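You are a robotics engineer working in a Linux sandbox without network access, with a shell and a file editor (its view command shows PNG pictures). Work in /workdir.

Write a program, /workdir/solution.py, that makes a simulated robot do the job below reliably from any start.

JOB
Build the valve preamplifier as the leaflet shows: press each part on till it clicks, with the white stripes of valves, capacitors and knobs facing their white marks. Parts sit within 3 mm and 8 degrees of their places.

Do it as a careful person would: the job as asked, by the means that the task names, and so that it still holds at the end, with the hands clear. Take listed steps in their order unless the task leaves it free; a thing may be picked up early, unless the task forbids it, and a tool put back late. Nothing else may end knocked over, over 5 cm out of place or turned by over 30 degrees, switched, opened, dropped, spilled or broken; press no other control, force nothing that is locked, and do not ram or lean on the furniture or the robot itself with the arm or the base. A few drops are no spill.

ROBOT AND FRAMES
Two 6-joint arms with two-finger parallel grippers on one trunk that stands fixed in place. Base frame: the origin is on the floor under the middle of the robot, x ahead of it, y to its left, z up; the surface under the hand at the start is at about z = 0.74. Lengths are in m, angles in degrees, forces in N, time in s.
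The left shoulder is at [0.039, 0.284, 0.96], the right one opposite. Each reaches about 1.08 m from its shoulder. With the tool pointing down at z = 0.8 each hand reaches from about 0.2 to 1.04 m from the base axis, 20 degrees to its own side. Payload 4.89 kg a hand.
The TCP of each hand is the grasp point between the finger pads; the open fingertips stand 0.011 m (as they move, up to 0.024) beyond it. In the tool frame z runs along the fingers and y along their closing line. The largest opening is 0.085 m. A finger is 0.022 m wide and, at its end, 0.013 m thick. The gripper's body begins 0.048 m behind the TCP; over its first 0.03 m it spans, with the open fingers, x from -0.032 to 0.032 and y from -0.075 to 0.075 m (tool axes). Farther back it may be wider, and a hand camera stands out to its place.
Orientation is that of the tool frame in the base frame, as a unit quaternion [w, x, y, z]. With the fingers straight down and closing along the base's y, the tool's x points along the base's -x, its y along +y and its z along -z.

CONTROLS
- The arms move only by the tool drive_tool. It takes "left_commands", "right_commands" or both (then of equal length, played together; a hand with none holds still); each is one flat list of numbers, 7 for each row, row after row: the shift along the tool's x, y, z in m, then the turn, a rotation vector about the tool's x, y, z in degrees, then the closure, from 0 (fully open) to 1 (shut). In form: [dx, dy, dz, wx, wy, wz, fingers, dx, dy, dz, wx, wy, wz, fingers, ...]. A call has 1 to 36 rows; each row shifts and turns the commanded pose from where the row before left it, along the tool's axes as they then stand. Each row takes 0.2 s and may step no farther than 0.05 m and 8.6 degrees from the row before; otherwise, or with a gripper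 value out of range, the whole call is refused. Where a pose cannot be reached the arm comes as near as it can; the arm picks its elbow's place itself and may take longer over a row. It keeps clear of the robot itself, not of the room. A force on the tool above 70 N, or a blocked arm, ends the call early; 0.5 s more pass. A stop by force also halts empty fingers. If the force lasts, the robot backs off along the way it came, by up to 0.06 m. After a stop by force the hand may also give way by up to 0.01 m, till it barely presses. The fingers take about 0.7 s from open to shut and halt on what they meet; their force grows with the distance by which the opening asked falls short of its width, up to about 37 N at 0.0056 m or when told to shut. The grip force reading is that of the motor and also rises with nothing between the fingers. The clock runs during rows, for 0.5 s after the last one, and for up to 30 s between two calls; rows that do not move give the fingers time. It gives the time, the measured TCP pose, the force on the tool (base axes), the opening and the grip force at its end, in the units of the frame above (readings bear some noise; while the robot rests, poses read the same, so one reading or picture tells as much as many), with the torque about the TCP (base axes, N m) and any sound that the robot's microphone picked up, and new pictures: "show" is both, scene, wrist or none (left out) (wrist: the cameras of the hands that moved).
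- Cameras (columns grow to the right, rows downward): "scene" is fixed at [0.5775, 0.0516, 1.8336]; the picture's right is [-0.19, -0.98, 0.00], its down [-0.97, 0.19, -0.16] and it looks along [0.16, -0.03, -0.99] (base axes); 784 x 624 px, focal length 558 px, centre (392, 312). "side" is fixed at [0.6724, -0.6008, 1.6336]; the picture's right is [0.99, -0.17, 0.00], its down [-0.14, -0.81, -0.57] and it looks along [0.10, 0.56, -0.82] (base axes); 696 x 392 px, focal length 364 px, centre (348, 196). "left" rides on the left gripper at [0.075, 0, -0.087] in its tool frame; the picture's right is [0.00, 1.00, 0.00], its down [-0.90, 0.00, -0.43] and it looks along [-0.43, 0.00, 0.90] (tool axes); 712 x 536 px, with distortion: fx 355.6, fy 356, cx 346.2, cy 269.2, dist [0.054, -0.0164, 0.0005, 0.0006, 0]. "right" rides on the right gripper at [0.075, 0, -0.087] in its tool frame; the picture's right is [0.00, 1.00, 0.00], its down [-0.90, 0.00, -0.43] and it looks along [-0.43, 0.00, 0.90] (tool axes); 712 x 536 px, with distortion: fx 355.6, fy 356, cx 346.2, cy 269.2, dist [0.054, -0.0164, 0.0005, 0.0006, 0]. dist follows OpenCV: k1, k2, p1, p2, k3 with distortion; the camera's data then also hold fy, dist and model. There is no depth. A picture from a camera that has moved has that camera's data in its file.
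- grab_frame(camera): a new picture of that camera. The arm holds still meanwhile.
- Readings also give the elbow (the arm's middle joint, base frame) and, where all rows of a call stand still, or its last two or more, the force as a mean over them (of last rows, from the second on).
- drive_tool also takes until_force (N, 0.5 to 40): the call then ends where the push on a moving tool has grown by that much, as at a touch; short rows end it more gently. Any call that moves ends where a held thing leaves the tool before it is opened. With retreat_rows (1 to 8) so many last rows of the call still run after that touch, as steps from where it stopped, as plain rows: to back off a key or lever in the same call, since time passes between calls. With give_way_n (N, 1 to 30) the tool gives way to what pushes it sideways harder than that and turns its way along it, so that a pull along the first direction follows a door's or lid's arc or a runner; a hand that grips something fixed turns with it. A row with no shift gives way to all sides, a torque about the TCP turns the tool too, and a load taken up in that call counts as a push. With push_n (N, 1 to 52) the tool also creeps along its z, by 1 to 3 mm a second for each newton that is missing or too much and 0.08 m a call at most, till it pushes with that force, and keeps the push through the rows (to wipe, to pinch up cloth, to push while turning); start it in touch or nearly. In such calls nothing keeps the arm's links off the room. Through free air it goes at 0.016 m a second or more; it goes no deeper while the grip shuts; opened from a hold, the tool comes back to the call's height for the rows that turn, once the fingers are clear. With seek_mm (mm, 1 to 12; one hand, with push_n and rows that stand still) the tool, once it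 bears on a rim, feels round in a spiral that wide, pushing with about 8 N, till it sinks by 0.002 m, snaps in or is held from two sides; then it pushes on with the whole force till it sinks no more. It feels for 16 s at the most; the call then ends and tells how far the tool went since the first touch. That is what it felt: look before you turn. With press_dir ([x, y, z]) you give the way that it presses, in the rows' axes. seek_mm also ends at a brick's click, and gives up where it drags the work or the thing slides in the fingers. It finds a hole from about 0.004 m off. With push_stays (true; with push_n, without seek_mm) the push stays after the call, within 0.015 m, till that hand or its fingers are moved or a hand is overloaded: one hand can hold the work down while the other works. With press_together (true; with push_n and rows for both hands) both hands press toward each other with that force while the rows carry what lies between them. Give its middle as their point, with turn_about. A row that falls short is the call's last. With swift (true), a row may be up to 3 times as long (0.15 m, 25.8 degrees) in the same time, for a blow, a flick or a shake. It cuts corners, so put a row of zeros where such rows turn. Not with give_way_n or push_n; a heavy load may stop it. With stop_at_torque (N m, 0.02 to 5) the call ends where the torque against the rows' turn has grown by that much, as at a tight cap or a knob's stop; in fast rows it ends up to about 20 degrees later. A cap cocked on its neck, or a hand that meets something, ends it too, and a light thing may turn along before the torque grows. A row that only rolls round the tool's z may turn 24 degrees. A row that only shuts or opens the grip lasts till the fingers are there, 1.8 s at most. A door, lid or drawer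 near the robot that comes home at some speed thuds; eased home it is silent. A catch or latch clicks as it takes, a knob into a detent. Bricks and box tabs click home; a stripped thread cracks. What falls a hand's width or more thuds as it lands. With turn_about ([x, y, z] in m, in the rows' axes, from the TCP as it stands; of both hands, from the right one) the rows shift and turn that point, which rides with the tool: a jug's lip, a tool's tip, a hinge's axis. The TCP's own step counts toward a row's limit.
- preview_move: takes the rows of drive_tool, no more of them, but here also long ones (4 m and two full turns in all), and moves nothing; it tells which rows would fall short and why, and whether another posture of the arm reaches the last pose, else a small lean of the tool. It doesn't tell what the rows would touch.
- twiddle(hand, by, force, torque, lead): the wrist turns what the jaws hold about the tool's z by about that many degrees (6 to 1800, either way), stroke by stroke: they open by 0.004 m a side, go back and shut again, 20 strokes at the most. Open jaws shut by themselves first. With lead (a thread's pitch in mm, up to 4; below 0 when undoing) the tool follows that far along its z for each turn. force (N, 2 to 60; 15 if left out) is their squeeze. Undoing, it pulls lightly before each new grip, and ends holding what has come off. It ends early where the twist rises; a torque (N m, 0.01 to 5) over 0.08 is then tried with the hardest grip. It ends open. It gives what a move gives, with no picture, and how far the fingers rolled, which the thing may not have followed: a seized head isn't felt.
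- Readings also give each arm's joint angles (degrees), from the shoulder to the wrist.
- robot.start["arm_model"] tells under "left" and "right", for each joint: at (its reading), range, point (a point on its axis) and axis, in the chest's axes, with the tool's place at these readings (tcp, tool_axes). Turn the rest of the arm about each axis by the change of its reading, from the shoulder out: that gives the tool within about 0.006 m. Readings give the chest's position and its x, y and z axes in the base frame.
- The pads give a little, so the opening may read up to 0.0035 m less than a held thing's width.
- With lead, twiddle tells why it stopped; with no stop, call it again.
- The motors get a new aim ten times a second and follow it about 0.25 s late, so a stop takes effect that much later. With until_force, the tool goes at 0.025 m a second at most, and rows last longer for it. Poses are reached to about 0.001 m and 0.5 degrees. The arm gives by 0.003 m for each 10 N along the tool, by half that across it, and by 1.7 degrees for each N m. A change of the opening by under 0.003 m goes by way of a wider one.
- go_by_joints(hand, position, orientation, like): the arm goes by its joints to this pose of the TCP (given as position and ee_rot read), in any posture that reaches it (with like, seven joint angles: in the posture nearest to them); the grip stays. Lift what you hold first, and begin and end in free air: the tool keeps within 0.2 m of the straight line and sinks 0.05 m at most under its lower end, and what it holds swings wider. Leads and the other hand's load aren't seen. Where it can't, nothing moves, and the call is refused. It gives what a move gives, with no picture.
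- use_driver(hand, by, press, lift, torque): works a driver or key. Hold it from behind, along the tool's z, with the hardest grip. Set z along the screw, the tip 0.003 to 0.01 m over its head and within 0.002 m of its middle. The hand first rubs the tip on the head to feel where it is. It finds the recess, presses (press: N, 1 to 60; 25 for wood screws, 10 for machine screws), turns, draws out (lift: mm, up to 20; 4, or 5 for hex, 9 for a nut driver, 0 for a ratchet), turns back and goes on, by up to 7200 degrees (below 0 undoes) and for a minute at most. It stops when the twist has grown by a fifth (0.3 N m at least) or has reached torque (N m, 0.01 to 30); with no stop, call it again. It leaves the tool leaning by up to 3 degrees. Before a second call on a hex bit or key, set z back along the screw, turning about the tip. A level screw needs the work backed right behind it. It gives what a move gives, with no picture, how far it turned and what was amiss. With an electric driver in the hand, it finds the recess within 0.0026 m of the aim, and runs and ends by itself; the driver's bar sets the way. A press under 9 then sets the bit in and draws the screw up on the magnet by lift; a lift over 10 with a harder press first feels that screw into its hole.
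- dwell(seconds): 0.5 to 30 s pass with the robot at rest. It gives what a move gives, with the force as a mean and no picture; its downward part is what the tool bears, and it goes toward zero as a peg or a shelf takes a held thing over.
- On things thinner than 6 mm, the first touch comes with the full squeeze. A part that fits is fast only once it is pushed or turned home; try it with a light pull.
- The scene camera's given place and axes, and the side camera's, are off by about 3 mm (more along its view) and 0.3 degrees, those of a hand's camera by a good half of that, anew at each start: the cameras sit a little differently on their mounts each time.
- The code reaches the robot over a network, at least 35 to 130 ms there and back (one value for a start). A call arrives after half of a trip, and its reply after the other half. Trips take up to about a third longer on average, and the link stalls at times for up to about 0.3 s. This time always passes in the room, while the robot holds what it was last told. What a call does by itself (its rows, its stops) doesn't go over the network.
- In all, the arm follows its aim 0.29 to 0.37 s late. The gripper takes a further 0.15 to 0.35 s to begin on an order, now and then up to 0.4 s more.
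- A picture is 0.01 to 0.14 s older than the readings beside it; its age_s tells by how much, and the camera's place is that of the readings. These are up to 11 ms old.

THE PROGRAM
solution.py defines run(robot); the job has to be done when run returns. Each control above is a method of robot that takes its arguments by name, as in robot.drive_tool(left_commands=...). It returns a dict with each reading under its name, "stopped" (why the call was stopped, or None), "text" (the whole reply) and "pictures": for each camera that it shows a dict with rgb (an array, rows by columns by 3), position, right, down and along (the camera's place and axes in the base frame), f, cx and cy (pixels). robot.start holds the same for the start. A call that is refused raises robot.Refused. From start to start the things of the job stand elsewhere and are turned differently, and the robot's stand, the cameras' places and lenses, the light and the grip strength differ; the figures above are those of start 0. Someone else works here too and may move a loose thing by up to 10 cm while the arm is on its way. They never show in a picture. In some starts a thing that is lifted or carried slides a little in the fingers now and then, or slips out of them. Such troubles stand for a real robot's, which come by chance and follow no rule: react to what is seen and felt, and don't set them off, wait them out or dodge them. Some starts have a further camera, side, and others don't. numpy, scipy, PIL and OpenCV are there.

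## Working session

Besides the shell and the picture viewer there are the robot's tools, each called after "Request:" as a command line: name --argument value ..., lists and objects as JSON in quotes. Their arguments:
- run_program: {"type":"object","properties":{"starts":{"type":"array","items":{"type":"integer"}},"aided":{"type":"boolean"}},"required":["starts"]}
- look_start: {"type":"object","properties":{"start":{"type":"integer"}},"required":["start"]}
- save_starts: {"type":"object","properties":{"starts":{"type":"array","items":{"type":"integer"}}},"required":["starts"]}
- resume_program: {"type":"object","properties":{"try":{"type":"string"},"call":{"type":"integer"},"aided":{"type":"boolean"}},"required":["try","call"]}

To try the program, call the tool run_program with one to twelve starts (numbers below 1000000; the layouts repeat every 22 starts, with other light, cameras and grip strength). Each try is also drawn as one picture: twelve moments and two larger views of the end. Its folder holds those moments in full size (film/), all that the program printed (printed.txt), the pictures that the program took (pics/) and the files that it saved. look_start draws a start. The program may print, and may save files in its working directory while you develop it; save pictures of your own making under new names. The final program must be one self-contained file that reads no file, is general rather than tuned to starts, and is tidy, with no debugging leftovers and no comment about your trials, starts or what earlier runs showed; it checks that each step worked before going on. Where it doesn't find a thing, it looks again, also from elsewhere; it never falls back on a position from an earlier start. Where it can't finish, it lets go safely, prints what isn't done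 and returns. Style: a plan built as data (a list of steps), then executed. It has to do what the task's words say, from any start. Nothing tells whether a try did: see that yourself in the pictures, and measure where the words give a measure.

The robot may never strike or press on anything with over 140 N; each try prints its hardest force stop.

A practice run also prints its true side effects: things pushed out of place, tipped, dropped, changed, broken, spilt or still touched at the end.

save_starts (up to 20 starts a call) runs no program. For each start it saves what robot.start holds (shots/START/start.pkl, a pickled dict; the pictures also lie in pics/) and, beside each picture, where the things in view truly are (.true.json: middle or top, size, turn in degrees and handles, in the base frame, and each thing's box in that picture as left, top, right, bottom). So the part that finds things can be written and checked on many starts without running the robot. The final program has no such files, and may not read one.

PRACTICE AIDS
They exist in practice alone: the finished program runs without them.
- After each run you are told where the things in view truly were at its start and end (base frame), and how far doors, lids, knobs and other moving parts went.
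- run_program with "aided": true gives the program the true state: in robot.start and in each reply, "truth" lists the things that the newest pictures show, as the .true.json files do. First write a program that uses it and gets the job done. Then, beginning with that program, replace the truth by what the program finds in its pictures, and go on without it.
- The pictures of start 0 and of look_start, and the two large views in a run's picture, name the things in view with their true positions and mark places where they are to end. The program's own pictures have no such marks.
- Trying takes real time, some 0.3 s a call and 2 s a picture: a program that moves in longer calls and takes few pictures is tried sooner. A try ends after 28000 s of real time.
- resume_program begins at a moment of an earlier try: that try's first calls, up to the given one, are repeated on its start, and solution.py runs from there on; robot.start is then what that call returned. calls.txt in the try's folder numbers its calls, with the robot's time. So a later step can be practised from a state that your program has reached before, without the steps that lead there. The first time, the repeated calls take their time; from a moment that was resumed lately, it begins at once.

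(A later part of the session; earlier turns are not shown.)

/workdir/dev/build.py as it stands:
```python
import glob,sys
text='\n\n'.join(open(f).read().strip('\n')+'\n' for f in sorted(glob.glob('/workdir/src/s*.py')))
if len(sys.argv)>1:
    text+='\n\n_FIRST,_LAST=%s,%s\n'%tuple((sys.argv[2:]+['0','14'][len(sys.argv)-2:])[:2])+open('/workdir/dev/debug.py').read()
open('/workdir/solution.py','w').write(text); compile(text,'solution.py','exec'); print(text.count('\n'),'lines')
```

```bash
cd /workdir; cat src/s5*; cat dev/t_stripe.py; cat dev/t_stripe2.py
```

```text
# ------------------------------------------------------------------ what is known of the table

class Bench:
    """The things on the table, as last seen."""

    def __init__(self):
        self.chassis = self.board = self.leaflet = self.table = self.ground = None
        self.loose, self.done, self.clutter = [], [], []
        self.phantoms = []         # far sightings that a close look did not bear out, each with that look's place
        self.upset = set()         # the kinds of which a part may have fallen
        self.held = None

    def seat(self, step):
        return self.chassis.pose @ pose_at(step.seat, turn(Z, step.faces))

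    def slabs(self):
        return [slab for slab in (self.chassis, self.board) if slab]

    def solids(self, *without):
        mounted = [Thing(step.kind, self.seat(step)) for step in self.done]
        things = [*self.slabs(), self.leaflet, *mounted, *self.loose]
        return solids_of(thing for thing in things if thing and thing not in without) + self.clutter

    def loose_of(self, kind):
        return [part for part in self.loose if part.kind is kind]

    def open_steps(self, kind):
        return [step for step in PLAN if step.kind is kind and step not in self.done]

    def missing(self, kind):
        known = [*self.loose, *self.done, *([self.held] if self.held else [])]
        return sum(step.kind is kind for step in PLAN) - sum(item.kind is kind for item in known)

    def loosen(self, tool, width):
        """Counts the lightly latched parts round a hand as loose again; gives their steps."""
        centres, radii = hand_balls(round(width, 3), round(fingertip(width), 4))
        steps = []
        for step in [step for step in self.done if step.kind in LIGHTLY_LATCHED]:
            part = Thing(step.kind, self.seat(step), self.chassis.seen_from, certainty=1.0, knows_top=True, knows_face=True)
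            if np.min(part.solids()[0].distance(apply(tool, centres)) - radii) < 0.012:
                self.done.remove(step)
                self.loose.append(part)
                steps.append(step)
        return steps

    def find_furnishings(self, view):
        """Finds the table, the chassis, the board and the leaflet."""
        self.table = self.table or find_table(view)
        self.ground = self.ground or Ground(self.table)
        self.chassis = find_furnishing(view, CHASSIS, self.table, self.chassis)
        self.board = find_furnishing(view, BOARD, self.table, self.board)
        self.leaflet = find_furnishing(view, LEAFLET, self.table, self.leaflet)

    def observe(self, view, is_thorough=False):
        """Brings the loose parts up to date from a view, and looks there for those that are missing.

        A thorough look also considers parts that have fallen over, or on to the chassis.
        """
        self.revisit_board(view)
        shown = [self.revisit(view, part) for part in sorted(self.loose, key=lambda part: length(part.centre - view.eye))]
        missing = {kind for kind in KINDS if self.missing(kind) > 0}
        if missing:
            covers = self.solids(*self.slabs(), *self.loose) + solids_of(filter(None, shown)) + view.screens
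            free = view.blot(table_mask(view, self.table), covers)
            self.discover(view, free, 0.0, view.blot(np.ones_like(free), self.chassis.solids()))
            if is_thorough or missing & self.upset:
                self.look_round_valves(view)
                self.discover(view, view.blot(free, solids_of(self.loose_of(SHIELD))), 1.0)
        self.ground.enter(view, [solid for solid in self.solids() if solid not in self.clutter])
        self.clutter = self.ground.clutter()

    def revisit_board(self, view):
        """Refines the board's pose from a close view, or marks the board as lost."""
        board, solids = self.board, self.solids(self.board)
        distance = length(board.centre - view.eye) if board else np.inf
        share = Outline(view, BOARD, board.pose, solids).share if distance < 0.40 else 0.0
        if share > 0.35:
            pose = search(view, BOARD, board.pose, 0.010, solids)[1]
            score, pose = snap_to_edges(view, BOARD, pose, LEVEL_FREEDOM, solids, (6.0, 4.0, 3.0, 2.0, 1.5))
            if score < FOUND:
                board.seen_from = np.inf
            elif share > 0.5 and distance < 1.25 * board.seen_from:
                board.pose, board.seen_from = pose, distance

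    def revisit(self, view, part):
        """Checks a part against a view; gives it as that view shows it, or None if it is gone."""
        kind, distance, solids = part.kind, length(part.centre - view.eye), self.solids(part, self.board)
        share = Outline(view, kind, part.pose, solids).share
        is_overview = view.eye[2] > TABLE + 0.7
        if share < 0.55 or (distance > 0.38 and not is_overview):
            return part
        spread = part.spread + view.spread(part.centre) + 0.001 ** 2 * np.eye(2)
        is_vague = max(distance, part.seen_from) > 0.5 and not (kind.is_round and part.is_upright)
        tries = [search(view, kind, twisted(part.pose, np.r_[np.zeros(5), np.radians(yaw)], part.centre), 0.012, solids, spread)
                 for yaw in ((-12.0, -6.0, 0.0, 6.0, 12.0) if is_vague else (0.0,))]
        score, pose = settle(view, kind, max(tries, key=lambda item: item[0])[1], solids)
        if distance < CLOSE and share > 0.8 and (score < SURE or not part.knows_stance):
            score, pose = self.reconsider(view, part, pose, solids)
        if distance < CLOSE and (score < (FOUND if kind.is_round else 0.88) or not Thing(kind, pose).is_upright):
            lean_score, lean_pose = leaning_fit(view, Thing(kind, pose), solids, self.solids(part))
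            if lean_score > max(score + 0.03, SURE) and (share > 0.8 or is_same_stance(kind, lean_pose, pose)):
                score, pose = lean_score, restance(part, lean_pose, pose)
        if score < LOST and share > 0.8:
            self.loose.remove(part)
            if part.seen_from > 0.5 and not is_overview:
                self.phantoms.append((part, view.eye))
            return None
        shown = Thing(kind, pose, distance, view.spread(part.centre) / share ** 4)
        if score > FOUND and not is_overview:
            if strangeness(shown.centre - part.centre, spread) > 4.0 and share > 0.8:
                part.forget()
            blend(part, shown)
            if distance < CLOSE:
                read_marks(view, part, pose, solids)
        return shown

    def reconsider(self, view, part, pose, solids):
        """Lets a close view decide how a part stands or lies; gives the match and the pose that it favours."""
        kind = part.kind
        score, best, lead = likeliest_stance(view, Thing(kind, pose), self.slabs(), solids, kind in self.upset)
        if not is_same_stance(kind, best, pose) and (score < NEW or (part.knows_stance and lead < 0.1)):
            return settle(view, kind, pose, solids)
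        best = restance(part, best, pose)
        part.certainty += lead * (score > FOUND)
        return score, best

    def discover(self, view, free, odds, region=1.0):
        """Adds the missing parts that show where the picture is free, and marks those places as taken."""
        for colour in dict.fromkeys(kind.colour for kind in KINDS):
            kinds = [kind for kind in KINDS if kind.colour == colour]
            if all(self.missing(kind) <= 0 for kind in kinds):
                continue
            solids = self.solids(self.board)
            where = free * region * (table_mask(view, self.table, (0.0,), -0.006) if colour == 'dark' else 1.0)
            found = [fit for kind in kinds for fit in find_parts(view, kind, where, self.slabs(), solids, odds)]
            for score, kind, pose in sorted(found, key=lambda fit: -fit[0]):
                part = Thing(kind, pose)
                part.seen_from, part.spread = length(part.centre - view.eye), view.spread(part.centre)
                part.looks = [eye for old, eye in self.phantoms if old.kind is kind and length(old.centre - part.centre) < 0.01]
                if score > NEW and sample(free * region, view.project(part.centre)) > 0.5 and self.has_room_for(part):
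                    self.loose.append(part)
                    view.blot(free, part.solids())
                    if part.seen_from < CLOSE:
                        read_marks(view, part, pose, solids)

    def look_round_valves(self, view):
        """Adds a missing shield that has dropped over one of the mounted valves."""
        for step in self.open_steps(SHIELD):
            seat, solids = self.seat(step), self.solids()
            if self.missing(SHIELD) > 0 and all(length((part.centre - seat[:3, 3])[:2]) > 0.03 for part in self.loose):
                guesses = [(shifted(seat, rise * Z), 0.0) for rise in (0.0, SHIELD.entry)]
                for score, _, pose in best_fits(view, SHIELD, guesses, 0.004, solids, 1):
                    if score > NEW and Outline(view, SHIELD, pose, solids).share > 0.55:
                        self.loose.append(Thing(SHIELD, pose))

    def has_room_for(self, part):
        """Whether a newly seen part can be real. Close looks outvote far ones."""
        axis = apply(part.pose, np.linspace(0.25, 0.75, 3)[:, None] * part.kind.height * Z)
        if self.table.distance(part.centre) > 0.02:
            return False
        if any(solid.distance(axis).min() < 0.4 * min(part.kind.half[0], 0.015) for solid in self.solids()):
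            return False
        if part.seen_from > 0.5 and len(part.looks) > 1:
            return False
        if self.missing(part.kind) <= 0:
            rivals = [other for other in self.loose if other.kind is part.kind and other.seen_from > 0.5]
            if part.seen_from > CLOSE or not rivals:
                return False
            self.loose = [other for other in self.loose if other not in rivals]
        return True


def restance(part, pose, old):
    """A newly fitted pose, named like the old one if it is the same stance; if not, the part is doubted afresh."""
    kind = part.kind
    if not is_same_stance(kind, pose, old):
        part.forget()
        part.pose = pose
        return pose
    pose = pose if pose[:3, 2] @ old[:3, 2] > 0.0 else flipped(kind, pose)
    return spun(pose, bearing(old[:3, 0] @ pose[:3, :3]) if kind.is_round else 180.0 * (old[:3, 0] @ pose[:3, 0] < 0.0))


def blend(part, shown):
    """Moves a part toward where a view shows it, as far as that view is the surer."""
    gain = part.spread @ np.linalg.inv(part.spread + shown.spread)
    centre = part.centre + np.r_[gain @ (shown.centre - part.centre)[:2], 0.0]
    if shown.seen_from < 1.25 * part.seen_from:
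        part.pose, centre[2] = shown.pose, shown.centre[2]
    part.pose = shifted(part.pose, centre - part.centre)
    part.spread = part.spread - gain @ part.spread + 0.0005 ** 2 * np.eye(2)
    part.seen_from = min(part.seen_from, shown.seen_from)


def read_marks(view, part, pose, solids):
    """Turns a part's frame so that it agrees with the end and the stripe that the view shows at this pose."""
    kind, verdict = part.kind, end_verdict(view, part.kind, pose, solids)
    if verdict is False:
        part.pose, pose = flipped(kind, part.pose), flipped(kind, pose)
    part.knows_top |= verdict is not None
    angle, blank = stripe_angle(view, kind, pose, solids) if kind.is_marked else (0.0, [])
    part.blank_sides += blank
    if angle is not None:
        part.pose, part.knows_face = spun(part.pose, angle), True
        part.knows_top |= kind in KNOBS
"""all close looks at loose capacitors and valves: fitted pose and what is needed to read the stripe again"""
from rp import *
import pickle,sys
out=[]
dirs=[os.path.dirname(d) for d in sorted(glob.glob('/workdir/runs/0*/pics'))]
dirs=[d for d in dirs if os.path.exists(d+'/log.pkl') and int(os.path.basename(d)[:3])>=18]
for d in dirs[int(sys.argv[1])::2]:
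    r=(int(os.path.basename(d)[:3]),int(d.split('start')[1])); L=load(r)
    for n,e in L.items():
        if not e['arm'] or not e['file'] or e['arm']['mount'] is None or 'line_up' in e['by']: continue
        b=bench(e); v=None
        for p in b.loose:
            if p.kind not in (S.CAPACITOR,S.VALVE) or S.length(p.centre-e['meta']['position'])>S.CLOSE: continue
            if v is None:
                v=view(e,L)
                if b.held and e['arm']['load'] is not None: v.screens+=S.Thing(b.held.kind,e['arm']['pose']@e['arm']['load']).solids()
            sol=b.solids(p,b.board); share=S.Outline(v,p.kind,p.pose,sol).share
            t=nearest_truth(e,p.kind,p.centre,.015)
            if share<.55 or not t or (t['tilt']>45)!=p.is_lying: continue
            sc,pose=S.settle(v,p.kind,S.search(v,p.kind,p.pose,.012,sol,p.spread+v.spread(p.centre)+1e-6*np.eye(2))[1],sol)
            if sc<S.FOUND: continue
            if S.end_verdict(v,p.kind,pose,sol) is False: pose=S.flipped(p.kind,pose)
            out.append(dict(r=r,n=n,e=e,kind=p.kind.name,pose=pose,share=share,score=sc,t=t,centre=p.centre,belief=p.pose,knows=p.knows_face))
pickle.dump(out,open('/tmp/stripe%s.pkl'%sys.argv[1],'wb')); print(len(out))
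from rp import *
import pickle,inspect,collections
C=[c for i in '01' for c in pickle.load(open('/tmp/stripe%s.pkl'%i,'rb'))]
src=inspect.getsource(S.stripe_angle).replace("        if score[peak] > 0.3:","        LOG.append((score,np.median(facing[...,2],axis=1),count,values))\n        if score[peak] > 0.3:")
LOG=[]; ns=dict(vars(S),LOG=LOG); exec(src,ns); f=ns['stripe_angle']
last=None
for c in sorted(C,key=lambda c:(c['r'],c['n'])):
    e=c['e']
    if last!=(c['r'],c['n']):
        b=bench(e); v=view(e); last=(c['r'],c['n'])
        if b.held and e['arm']['load'] is not None: v.screens+=S.Thing(b.held.kind,e['arm']['pose']@e['arm']['load']).solids()
    k=KIND[c['kind']]; p=min(b.loose_of(k),key=lambda p:S.length(p.centre-c['centre'])); sol=b.solids(p,b.board)
    del LOG[:]; a,blank=f(v,k,c['pose'],sol)
    sc,fac,cnt,val=LOG[-1]; pk=sc.argmax()
    c.update(a=a,dir=None if a is None else S.spun(c['pose'],a)[:3,0],peak=sc[pk],facing=fac[pk],count=cnt[pk],track=len(LOG),blank=blank,dist=S.length(v.eye-c['centre']),val=np.median(val[pk],axis=0))
    c['crop']=crop(v,c['centre'],.035,160)
    if a is not None:
        q=S.spun(c['pose'],a); px=v.project(S.apply(q,[[k.half[0],0,.002],[k.half[0],0,.02 if k is S.VALVE else .04]])); h=.035*v.scale(c['centre'])
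        for x in (px-v.project(c['centre']))*80/h+80: cv2.circle(c['crop'],tuple(int(i) for i in x),2,(0,255,0),-1)
G=collections.defaultdict(list)
for c in C: G[c['r'],c['kind'],tuple(c['t']['centre']),c['t']['yaw']].append(c)
for key,g in G.items():
    t=g[0]['t']; rd=[c for c in g if c['a'] is not None]
    if t['tilt']<20: ref=S.radial(t['yaw']-90)
    elif rd: ref=max(rd,key=lambda c:sum(o['peak']**2 for o in rd if o['dir']@c['dir']>.96))['dir']
    else: ref=None
    for c in g:
        c['ref']=ref; c['err']=None if c['a'] is None else S.angle_between(c['dir'],ref); c['nread']=len(rd)
pickle.dump(C,open('/tmp/stripes.pkl','wb'))
for kn in ('valve','capacitor'):
  for lying in (0,1):
    A=[c for c in C if c['kind']==kn and (c['t']['tilt']>20)==lying and c['a'] is not None]
    if not A: continue
    good=[c for c in A if c['err']<12]
    print(kn,'lying' if lying else 'up',len(A),'good peak pct',np.percentile([c['peak'] for c in good],[0,2,10,50]).round(2),'err pct',np.percentile([c['err'] for c in good],[50,90,99]).round(1))
    for c in A:
        if c['err']>=12 or (lying and c['peak']<.5): print('  ',c['r'],c['n'],'err %.0f peak %.2f facing %.2f count %d track %d dist %.2f share %.2f nread %d'%(c['err'],c['peak'],c['facing'],c['count'],c['track'],c['dist'],c['share'],c['nread']),c['val'].round(2))
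```

```bash
cd /workdir; cat src/s1*; grep -n "def " src/s3* src/s4*; sed -n '/^def stripe_angle/,/^def [a-z_]*(/p' src/s4*; sed -n '/^def end_verdict/,/^def [a-z_]*(/p' src/s4*
```

```text
"""Builds the valve preamplifier as its leaflet shows.

PLAN lists the leaflet's steps. For each one the robot finds a loose part, looks at it
closely, plans a grip that suits both the part's place and its seat (by way of a resting
place where no single grip does), carries it over, presses it home and checks the result.
A part that no grip reaches is first nudged into the open; one that is moved, slips out of
the fingers or pops loose is looked for and fitted again.

Poses are 4 x 4 matrices; lengths are in m, angles in degrees, forces in N. A part's frame
lies in the middle of its body's underside, with z up its axis and x toward its white
stripe. The chassis's frame lies on the table, with x to its right and y to its back.
"""
import itertools
import re
from dataclasses import dataclass, field, replace
from functools import lru_cache

import cv2
import numpy as np
from scipy.optimize import least_squares
from scipy.spatial.transform import Rotation


# ------------------------------------------------------------------ the kit and the plan

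@dataclass(frozen=True)
class Kind:
    name: str
    colour: str
    half: tuple            # half the body's size along x and y
    height: float
    pins: float = 0.0      # how far the pins stand out below the body
    entry: float = 0.0     # height over its seat at which it begins to engage
    grips: tuple = ()      # (height on the axis, depth behind the fingertips, cost)
    is_round: bool = True
    is_marked: bool = True
    second_colour: str = 'grey'
    play: float = 7.0      # by how much it may be turned and still find its holes


VALVE = Kind('valve', 'dark', (0.015, 0.015), 0.070, 0.011, 0.011,
             ((0.017, 0.009, 0.0), (0.042, 0.015, 0.3), (0.030, 0.004, 1.5)))
SHIELD = Kind('shield', 'copper', (0.0218, 0.0218), 0.068, 0.0, 0.0135,
              ((0.054, 0.014, 0.0), (0.061, 0.008, 0.5), (0.034, 0.010, 1.5)),
              is_marked=False, second_colour='shade')
INPUT = Kind('green transformer', 'green', (0.0187, 0.0227), 0.058, 0.011, 0.011,
             ((0.037, 0.015, 0.0), (0.048, 0.010, 0.5), (0.029, 0.008, 1.0)), is_round=False, is_marked=False)
OUTPUT = replace(INPUT, name='yellow transformer', colour='yellow')
CAPACITOR = Kind('capacitor', 'blue', (0.0132, 0.0132), 0.042, 0.011, 0.011,
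                 ((0.026, 0.015, 0.0), (0.030, 0.008, 0.7), (0.024, 0.003, 1.5), (0.021, 0.0, 2.0)), play=12.0)
BLACK_KNOB = Kind('black knob', 'dark', (0.017, 0.017), 0.020, 0.0, 0.012,
                  ((0.014, 0.009, 0.0), (0.0165, 0.008, 0.3), (0.013, 0.002, 1.5)))
RED_KNOB = replace(BLACK_KNOB, name='red knob', colour='red', half=(0.013, 0.013))
KNOBS, TRANSFORMERS = (RED_KNOB, BLACK_KNOB), (INPUT, OUTPUT)
LIGHTLY_LATCHED = (SHIELD, CAPACITOR, *KNOBS)
KINDS = (CAPACITOR, INPUT, OUTPUT, RED_KNOB, SHIELD, BLACK_KNOB, VALVE)

CHASSIS = Kind('chassis', 'steel', (0.150, 0.090), 0.055, is_round=False)
BOARD = Kind('board', 'teak', (0.138, 0.068), 0.016, is_round=False)
LEAFLET = Kind('leaflet', 'paper', (0.210, 0.149), 0.004, is_round=False)
LEAFLET_LEAN = 60.0

DECK, SOCKET_TOP = CHASSIS.height, 0.0685
BACK_ROW, MIDDLE_ROW, FRONT_ROW = 0.0521, -0.0039, -0.0557
FRONT, BACK = -90.0, 90.0
BOARD_HOLES = ((-0.1052, 0.036, 0.009), (-0.0348, 0.036, 0.009), (0.0451, 0.036, 0.0145),
               (-0.1052, -0.036, 0.011), (-0.0348, -0.036, 0.011), (0.0355, -0.036, 0.011),
               (0.1085, -0.036, 0.0145))


@dataclass(frozen=True)
class Step:
    name: str
    kind: Kind
    seat: tuple            # where the part's frame ends, in the chassis's frame
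    faces: float           # where its stripe then points
    after: str = ''        # a step that this one would make impossible


PLAN = [
    Step('valve V2', VALVE, (0.0, BACK_ROW, SOCKET_TOP), FRONT),
    Step('valve V1', VALVE, (-0.058, BACK_ROW, SOCKET_TOP), FRONT),
    Step('valve V3', VALVE, (0.058, BACK_ROW, SOCKET_TOP), FRONT),
    Step('shield V2', SHIELD, (0.0, BACK_ROW, DECK), FRONT, after='valve V2'),
    Step('shield V1', SHIELD, (-0.058, BACK_ROW, DECK), FRONT, after='valve V1'),
    Step('shield V3', SHIELD, (0.058, BACK_ROW, DECK), FRONT, after='valve V3'),
    Step('transformer INPUT', INPUT, (-0.118, BACK_ROW, SOCKET_TOP), FRONT),
    Step('transformer OUTPUT', OUTPUT, (0.118, BACK_ROW, SOCKET_TOP), FRONT),
    Step('left capacitor', CAPACITOR, (-0.088, MIDDLE_ROW, SOCKET_TOP), FRONT),
    Step('right capacitor', CAPACITOR, (0.088, MIDDLE_ROW, SOCKET_TOP), FRONT),
    Step('knob BASS', RED_KNOB, (-0.040, FRONT_ROW, DECK + 0.002), BACK),
    Step('knob TREBLE', RED_KNOB, (0.040, FRONT_ROW, DECK + 0.002), BACK),
    Step('knob GAIN', BLACK_KNOB, (-0.112, FRONT_ROW, DECK + 0.002), BACK),
    Step('knob LEVEL', BLACK_KNOB, (0.112, FRONT_ROW, DECK + 0.002), BACK),
]

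TABLE, TABLE_HALF = 0.74, (0.32, 0.72)     # its height, and half of the size that matters
CLOSE = 0.30               # a look from nearer than this is good enough to grip by
X, Y, Z = np.eye(3)


class Setback(Exception):
    """Something did not go as planned; the robot takes stock and tries again."""


class Impasse(Exception):
    """Trying again would not help."""


src/s3_vision.py:3:def is_neutral_dark(red, blue, light):
src/s3_vision.py:30:def wood_colour(rgb):
src/s3_vision.py:41:    def __init__(self, picture, mount=np.zeros(6), wood=None):
src/s3_vision.py:55:    def remount(self, mount):
src/s3_vision.py:59:    def project(self, points):
src/s3_vision.py:69:    def on_level(self, pixels, height):
src/s3_vision.py:77:    def scale(self, point):
src/s3_vision.py:81:    def spread(self, point):
src/s3_vision.py:87:    def likeness(self, colour):
src/s3_vision.py:94:    def slopes(self):
src/s3_vision.py:102:    def edge_strength(self, pixels, normals):
src/s3_vision.py:106:    def sees(self, points, solids=()):
src/s3_vision.py:116:    def blot(self, mask, solids, margin=0.002):
src/s3_vision.py:125:def sample(image, pixels):
src/s3_vision.py:134:def square_grid(reach, step):
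src/s3_vision.py:146:def edge_rows(points, tangents, is_outer):
src/s3_vision.py:153:def rim_edges(eye, radius, height, is_end_seen, centre=np.zeros(3)):
src/s3_vision.py:158:def flank_edges(eye, radius, low, high):
src/s3_vision.py:165:def box_edges(eye, half, height, rounding, spacing):
src/s3_vision.py:181:def valve_edges(eye):
src/s3_vision.py:198:def edges_of(kind, eye):
src/s3_vision.py:215:    def __init__(self, view, kind, pose, solids=()):
src/s3_vision.py:232:def match(view, kind, outline, shifts=np.zeros((1, 2))):
src/s3_vision.py:247:def strangeness(offsets, spread):
src/s3_vision.py:252:def search(view, kind, pose, reach, solids=(), spread=None):
src/s3_vision.py:272:def snap_to_edges(view, kind, pose, freedom, solids=(), ranges=(4.0, 3.0, 2.0, 1.5, 1.5)):
src/s3_vision.py:305:def end_verdict(view, kind, pose, solids):
src/s3_vision.py:325:def pointer_slant(view, kind, pose):
src/s3_vision.py:336:def stripe_tracks(view, kind, pose):
src/s3_vision.py:350:def stripe_angle(view, kind, pose, solids):
src/s4_finders.py:3:def find_table(view):
src/s4_finders.py:17:def table_mask(view, table, heights=(0.0, 0.06), margin=0.02):
src/s4_finders.py:24:def find_furnishing(view, kind, table, old=None):
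src/s4_finders.py:72:    def __init__(self, table):
src/s4_finders.py:77:    def enter(self, view, solids):
src/s4_finders.py:83:    def clutter(self):
src/s4_finders.py:96:def landmarks():
src/s4_finders.py:114:def landmarks_in_sight(view, pose, solids):
src/s4_finders.py:121:def align_landmarks(view, pose, solids, reach):
src/s4_finders.py:139:def spot_landmarks(view, pose, solids):
src/s4_finders.py:156:def fit_chassis(views, pose, solids, mount=None, reach=0.004):
src/s4_finders.py:169:        def moved(values):
src/s4_finders.py:172:        def misses(values):
src/s4_finders.py:192:def resting_poses(kind):
src/s4_finders.py:206:def holes_of(board):
src/s4_finders.py:210:def guesses_at(view, kind, pixel, slabs):
src/s4_finders.py:222:def guesses_in_holes(kind, slabs):
src/s4_finders.py:229:def patch_middles(view, kind, patches):
src/s4_finders.py:245:def seeds_of(view, kind, free):
src/s4_finders.py:257:def evenness(view, kind, pose):
src/s4_finders.py:266:def settle(view, kind, pose, solids, freedom=LEVEL_FREEDOM, reach=0.0):
src/s4_finders.py:275:def is_same_stance(kind, first, second):
src/s4_finders.py:283:def best_fits(view, kind, guesses, reach, solids, count):
src/s4_finders.py:293:def find_parts(view, kind, free, slabs, solids, odds):
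src/s4_finders.py:306:def likeliest_stance(view, part, slabs, solids, has_fallen):
src/s4_finders.py:330:def propped_poses(kind):
src/s4_finders.py:338:def grounded(view, kind, pose, level):
src/s4_finders.py:345:def leaning_fit(view, part, solids, props):
src/s4_finders.py:363:def turn_in_hand(view, kind, pose):
```

```bash
cd /workdir; cat src/s8*
```

```text
# ------------------------------------------------------------------ doing the job

ATTEMPTS, MOST_MOVES, MOST_LOOKS, MOST_REDOS = 12, 16, 4, 3
MOST_SLIDE = 0.032         # how much lower than it was gripped a part may come to hang
SWEEP = [(x, y) for row, y in enumerate(np.linspace(0.5, -0.6, 6)) for x in (0.70, 0.95)[::(-1) ** row]]


class Builder:
    """Carries out the plan."""

    def __init__(self, robot):
        self.robot, self.bench = robot, Bench()
        self.arms = {hand: Arm(robot, hand) for hand in SIDES}
        self.scene_mount, self.scene_axes = np.zeros(6), np.eye(3)
        self.jammed = []           # the steps whose part is stuck short of its seat
        self.redone = []

    def build(self, plan):
        agenda = plan * 2 if self.persist(self.prepare) else []     # a step that fails in its turn gets a second chance
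        while agenda:
            step = agenda.pop(0)
            if step not in self.bench.done and step.after in ('', *(done.name for done in self.bench.done)):
                self.persist(self.fit, step)
                agenda[:0] = self.popped_steps()
        self.persist(self.park)
        left = [step.name for step in plan if step not in self.bench.done or step in self.jammed]
        print('Not done: ' + ', '.join(left) if left else 'The preamplifier is built.')

    def persist(self, task, *arguments):
        """Does a task; after a setback it frees the hands, takes stock and tries again. Tells whether it worked."""
        for attempt in range(ATTEMPTS):
            try:
                if attempt:
                    self.survey()
                task(*arguments)
                return True
            except (Setback, Impasse, self.robot.Refused) as trouble:
                print(f'Setback: {trouble}')
                for arm in self.arms.values():
                    self.let_go(arm)
                if isinstance(trouble, Impasse):
                    break
        return False

    def popped_steps(self):
        """The steps to do again at once, since their part may be one that was heard to pop loose."""
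        steps = []
        for arm in self.arms.values():
            while arm.pops:
                steps += self.bench.loosen(*arm.pops.pop())
        if steps:
            print('Setback: a part popped loose; pressing on again: ' + ', '.join(step.name for step in steps))
        self.redone += steps
        return [step for step in steps if self.redone.count(step) <= MOST_REDOS]

    # -------------------------------------------------------------- moving about

    def park(self, but=None):
        for hand, arm in self.arms.items():
            if hand != but and not arm.is_parked:
                arm.travel(parking(hand), self.bench.solids())

    def go(self, hand, tool, opening=0.0):
        """Brings a hand to a pose, with the other one out of the way."""
        self.park(but=hand)
        arm = self.arms[hand]
        if not arm.leg:
            arm.opening = opening
        arm.travel(tool, self.bench.solids())
        return arm

    # -------------------------------------------------------------- looking

    def prepare(self):
        if not self.bench.chassis:
            self.survey()
        for hand in ('right', 'left'):
            if self.arms[hand].mount is None:
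                self.calibrate(hand)

    def survey(self):
        """Looks at the whole table from above, with the arms out of the way."""
        self.park()
        view = View(self.robot.grab_frame(camera='scene')['pictures']['scene'], self.scene_mount)
        self.scene_axes = view.pose[:3, :3]
        self.bench.find_furnishings(view)
        if not self.bench.chassis:
            raise Setback('the chassis is not in sight')
        self.bench.observe(view, is_thorough=True)

    def look_down_on(self, hand, target, distance, roll=0.0):
        """A steep view of a point, with the wrist rolled about so far."""
        tools, joints, eyes = look_poses(hand, target, (distance,), self.bench.solids())
        if not len(tools):
            raise Setback(f'the {hand} hand cannot get a view')
        costs = np.abs(joints[:, 5] - roll) + 2.0 * np.abs(angle_between(eyes - target, Z) - 20.0) + 0.3 * np.abs(joints[:, 4] - 90.0)
        return self.go(hand, tools[costs.argmin()], FULL_OPENING).look()

    def calibrate(self, hand):
        """Works out how a hand's camera sits on its mount, and where the chassis is, from three looks at it."""
        bench, chassis = self.bench, self.bench.chassis
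        views = [self.look_down_on(hand, chassis.pose[:3, 3] + DECK * Z, 0.22, roll * SIDES[hand]) for roll in (-110.0, 0.0, 110.0)]
        pose, mount = fit_chassis(views, chassis.pose, bench.solids(chassis), reach=0.016)
        if pose is None:
            bench.chassis = None
            raise Setback('the print on the chassis is not where it should be')
        self.arms[hand].mount = mount
        if chassis.seen_from > CLOSE:
            error = pose[:3, 3] - chassis.pose[:3, 3]
            self.scene_mount[:3] += error @ self.scene_axes
            for thing in (bench.board, bench.leaflet, *bench.loose):
                if thing and thing.seen_from > 0.5:
                    thing.pose = shifted(thing.pose, error)
        chassis.pose, chassis.seen_from = pose, 0.22
        for view in views:
            bench.observe(view)

    def locate_chassis(self, view, hand):
        """Brings the chassis's pose up to date, where a hand's view shows enough of its print."""
        chassis, solids = self.bench.chassis, self.bench.solids(self.bench.chassis)
        if landmarks_in_sight(view, chassis.pose, solids).sum() >= 15:
            pose = fit_chassis([view], chassis.pose, solids, self.arms[hand].mount, 0.004 if chassis.seen_from < CLOSE else 0.016)[0]
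            chassis.seen_from = np.inf if pose is None else 0.22
            if pose is None:
                raise Setback('the chassis is not where it was')
            chassis.pose = pose

    def inspect(self, part):
        """Looks at a part from close by till its place, its stance, its top and its stripe are known, or no look helps."""
        for _ in range(2 * MOST_LOOKS):
            if part not in self.bench.loose or len(part.looks) >= MOST_LOOKS or part.is_known:
                break
            look = plan_look(self.bench, part, {hand: (arm.joints, not arm.is_parked) for hand, arm in self.arms.items()})
            if not look:
                break
            hand, tool, eye = look
            part.looks.append(eye)
            self.bench.observe(self.go(hand, tool, FULL_OPENING).look())
        if part.blank_sides and not part.knows_face:
            part.pose = spun(part.pose, bearing(unseen_sides(part).sum(axis=0) + 0.01 * Y))

    def find(self, kind):
        """The loose parts of a kind, once every loose part has been inspected; searches the table where there is none."""
        for place in (None, None, *SWEEP, None):
            for _ in range(MOST_LOOKS):
                parts = list(self.bench.loose)
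                for part in sorted(parts, key=lambda part: -part.centre[1]):
                    self.inspect(part)
                if parts == self.bench.loose:
                    break
            if self.bench.loose_of(kind):
                return self.bench.loose_of(kind)
            if place:
                self.bench.observe(self.look_down_on(nearer_hand(place), np.array([*place, TABLE]), 0.30), is_thorough=True)
            else:
                self.survey()
        raise Impasse(f'no {kind.name} is to be found')

    # -------------------------------------------------------------- handling the parts

    def fit(self, step):
        """Brings a part to its seat, in as many carries as that takes."""
        if self.bench.chassis.seen_from > CLOSE:
            middle = self.bench.chassis.pose[:3, 3] + DECK * Z
            self.locate_chassis(self.look_down_on(nearer_hand(middle), middle, 0.22), nearer_hand(middle))
        for _ in range(MOST_MOVES):
            if step in self.bench.done:
                return
            if self.bench.board and np.isinf(self.bench.board.seen_from):
                self.survey()
            move = choose_move(self.bench, self.find(step.kind), step)
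            try:
                if isinstance(move, Nudge):
                    self.nudge(move)
                elif self.pick(move):
                    self.deliver(self.arms[move.hand], step)
            except Setback:
                move.part.setbacks += 1
                self.bench.upset.add(move.part.kind)
                raise
        raise Setback(f'{step.name} takes too many moves')

    def approach(self, part, hand, tool, opening):
        """Brings a hand over a tool pose that is meant for a part; tells whether the part is still where it was."""
        planned = part.pose
        self.bench.observe(self.go(hand, shifted(tool, HOVER * Z), opening).look())
        return part in self.bench.loose and np.all(np.array(difference(planned, part.pose)) < (0.006, 8.0))

    def nudge(self, nudge):
        """Pushes a part along with the shut fingers; where it ends is then found by looking."""
        arm, part, planned, heading = self.arms[nudge.hand], nudge.part, nudge.part.centre, unit(nudge.way)
        if self.approach(part, nudge.hand, nudge.tool, 0.0):
            part.nudges += 1
            tool = shifted(nudge.tool, (part.centre - planned) * [1.0, 1.0, 0.0])
            if arm.come_down(tool):
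                arm.feel_along(shifted(tool, nudge.way + RUN_UP * heading))
                part.pose = shifted(part.pose, max((arm.pose - tool)[:3, 3] @ heading - RUN_UP, 0.0) * heading)
                arm.glide(shifted(arm.pose, -RUN_UP * heading))
            part.forget()
            self.bench.upset.add(part.kind)
            arm.rise()

    def pick(self, leg):
        """Grips the leg's part and lifts it; tells False where the plan turns out to hold no longer."""
        bench, arm, part, grip = self.bench, self.arms[leg.hand], leg.part, leg.grip
        if (not self.approach(part, leg.hand, part.pose @ grip.tool, grip.opening) or (leg.is_last and not part.knows_face)
                or not is_accessible(leg.hand, part.pose @ grip.tool, grip, bench.solids(part))):
            return False
        arm.has_clicked, tool = False, part.pose @ grip.tool
        is_down = arm.come_down(tool)
        if is_down:
            arm.settle(tool)
            arm.set_opening(0.0)
        if not (is_down and arm.is_closed_on(grip)):
            arm.set_opening(max(grip.opening, arm.width + SLACK * is_down))
            part.forget()
            part.snags.append(tool)
            raise Setback(f'the fingers did not {"close on" if is_down else "get down to"} the {part.kind.name}')
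        arm.leg, arm.load = leg, pose_at(local(arm.pose, tool[:3, 3]) * [1.0, 0.0, 1.0]) @ inverse(grip.tool)
        bench.loose.remove(part)
        bench.held = part
        for step in bench.open_steps(part.kind):
            if length(bench.seat(step)[:3, 3] - part.pose[:3, 3]) < 0.02 and part.is_upright:
                has_come = arm.draw_out(0.015)
                arm.pops.clear()
                if not has_come:
                    self.coax(arm, bench.seat(step))
                    self.finish(arm, step)
                    return False
        arm.glide(*plan_lift(leg.hand, arm.pose, arm.width, bench.solids(), arm.load_skin, bench.table))
        return True

    def deliver(self, arm, step):
        """Carries the held part to its leg's goal, which moves along with the chassis or the board under it."""
        bench, leg, kind = self.bench, arm.leg, arm.leg.part.kind
        self.carry(arm, leg.goal)
        view = arm.look()
        angle = turn_in_hand(view, kind, arm.pose @ arm.load) if leg.is_last and kind in KNOBS else 0.0
        view.screens += Thing(kind, arm.pose @ arm.load).solids()
        base = next((slab for slab in bench.slabs() if slab.is_under(leg.goal[:3, 3])), None)
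        before = base and base.pose
        bench.observe(view)
        if leg.is_last:
            self.locate_chassis(view, arm.hand)
        elif base and np.isinf(base.seen_from):
            raise Setback(f'the {base.kind.name} is not where it was')
        goal = base.pose @ inverse(before) @ leg.goal if base else leg.goal
        if abs(angle) > 4.0:
            arm.load = spun(arm.load, angle)
            if not is_accessible(arm.hand, goal @ inverse(arm.load), leg.grip, bench.solids()):
                raise Setback(f'the {kind.name} has turned in the fingers')
        if leg.is_last:
            self.press(arm, goal, step)
        elif self.put_down(arm, goal):
            self.leave(arm, goal)
        else:
            raise Setback(f'the {kind.name} does not come to rest')

    def carry(self, arm, goal):
        if arm.is_closed_on(arm.leg.grip):
            self.go(arm.hand, shifted(goal @ inverse(arm.load), HOVER * Z))
        if not arm.is_closed_on(arm.leg.grip):
            raise Setback(f'the {arm.leg.part.kind.name} has left the fingers')

    def lower(self, arm, goal, entry=0.011):
        """Brings the held part down on a place till it touches; tells how far above the place it then is."""
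        tool = goal @ inverse(arm.load)
        if arm.come_down(shifted(tool, (entry + 0.003) * Z)):
            arm.settle(shifted(tool, (entry + 0.003) * Z))
            arm.feel_along(shifted(tool, -0.012 * Z))
        return arm.height_over(goal)

    def put_down(self, arm, goal):
        """Lowers the held part on a resting place, feeling for a hole where there is one; tells whether it rests there."""
        height = self.lower(arm, goal)
        if arm.leg.part.kind.pins and goal[2, 2] > 0.98 and self.bench.board and self.bench.board.is_under(goal[:3, 3]):
            if 0.005 < height < 0.020:
                arm.push_home(8.0)
            return abs(arm.height_over(goal)) < 0.007
        return -0.010 < height < MOST_SLIDE

    def press(self, arm, seat, step):
        """Presses the held part on till it clicks. Where it does not, it is drawn out and tried beside the seat, or turned."""
        arm.has_clicked, kind, leg = False, step.kind, arm.leg
        turned = [spun(seat, count * kind.play) for count in (1, -1, 2, -2) if kind.pins]
        beside = [shifted(seat, offset) for offset in 0.0025 * radial([0.0, 120.0, 240.0])]
        for aim in (seat, beside[0], *turned[:2], *beside[1:], *turned[2:]):
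            if aim is not seat and not is_accessible(arm.hand, aim @ inverse(arm.load), leg.grip, self.bench.solids()):
                continue
            height = self.lower(arm, aim, kind.entry)
            if height > kind.entry + MOST_SLIDE or not arm.is_closed_on(leg.grip):
                break
            has_sunk = arm.has_clicked or (kind is SHIELD and height < 0.003) or arm.push_home(18.0)
            if has_sunk or arm.height_over(seat) < min(height, kind.entry) - 0.003 or height < kind.entry - 0.004:
                self.coax(arm, seat)
            height = arm.height_over(seat)
            arm.load = inverse(arm.pose) @ shifted(arm.pose @ arm.load, max(-height, 0.0) * Z)
            if arm.has_clicked or not arm.draw_out(max(kind.entry - max(height, 0.0), 0.0) + 0.004):
                return self.finish(arm, step)
            if kind is SHIELD and height < 0.003:
                # A shield looks the same from both ends, but clicks only with its foot down.
                arm.load, leg.part.pose = flipped(SHIELD, arm.load), flipped(SHIELD, leg.part.pose)
                break
        self.bench.chassis.seen_from = np.inf
        raise Setback(f'{step.name} did not click')

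    def coax(self, arm, seat):
        """Presses harder on a part that is halfway in, and gives it slack to right itself."""
        grip = arm.leg.grip
        for attempt, force in enumerate((20.0, 30.0, 28.0)):
            if arm.has_clicked or not arm.is_closed_on(grip) or arm.height_over(seat) < -0.004:
                break
            if attempt:
                arm.set_opening(grip.width + 0.005)
                arm.set_opening(0.0)
            if attempt == 1:
                arm.push_home(force)
            else:
                arm.bear_down(force, arm.height_over(seat))

    def finish(self, arm, step):
        """Lets go of a part that is fast on its seat."""
        if not arm.has_clicked:
            print(f'{step.name} holds against a pull, but no click was heard')
        if not arm.has_clicked and arm.height_over(self.bench.seat(step)) > 0.005:
            self.jammed.append(step)
        elif step.kind in KNOBS:
            self.line_up(arm, step)
        self.bench.done.append(step)
        self.release(arm)

    def line_up(self, arm, step):
        """Turns a seated knob till its pointer faces its mark."""
        seat = self.bench.seat(step)
        for _ in range(3):
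            angle = turn_in_hand(arm.look(), step.kind, seat)
            tool = twisted(arm.pose, np.r_[np.zeros(5), -np.radians(angle)], seat[:3, 3])
            if not 3.0 < abs(angle) < 30.0 or not is_accessible(arm.hand, tool, arm.leg.grip, self.bench.solids()):
                break
            arm.glide(tool, stop_at_torque=0.6)

    def leave(self, arm, goal):
        """Leaves the held part where it has come to rest."""
        part = arm.leg.part
        part.pose = shifted(goal, ((arm.pose @ arm.load)[:3, 3] - goal[:3, 3]) * [1.0, 1.0, 0.0])
        part.looks, part.blank_sides, part.spread = [], [], 0.002 ** 2 * np.eye(2)
        if arm.leg.grip.is_awkward:
            part.forget()
        self.bench.loose.append(part)
        self.release(arm)

    def release(self, arm):
        arm.set_opening(arm.leg.grip.opening)
        arm.leg = self.bench.held = None
        arm.rise()

    def let_go(self, arm):
        """Frees a hand after a setback: a part that it still holds goes back to where it came from."""
        if arm.pose[2, 3] < TABLE + 0.18:
            arm.rise()
        for _ in range(ATTEMPTS):
            if not arm.leg or arm.width < 0.01:
                break
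            part = arm.leg.part
            try:
                self.go(arm.hand, shifted(part.pose @ inverse(arm.load), HOVER * Z))
            except Setback:
                continue
            self.put_down(arm, part.pose)
            self.leave(arm, part.pose)
            part.forget()
        if arm.leg and arm.width < 0.01:
            arm.leg = self.bench.held = None


def nearer_hand(place):
    return 'left' if place[1] > 0.0 else 'right'


def run(robot):
    Builder(robot).build(PLAN)
```

```bash
cd /workdir; python3 dev/build.py; python3 -m pyflakes solution.py 2>/dev/null; tail -5 solution.py; cp -r src /tmp/src_v18; cp solution.py /tmp/final_v18.py
```

```text
2405 lines
    return 'left' if place[1] > 0.0 else 'right'


def run(robot):
    Builder(robot).build(PLAN)
```

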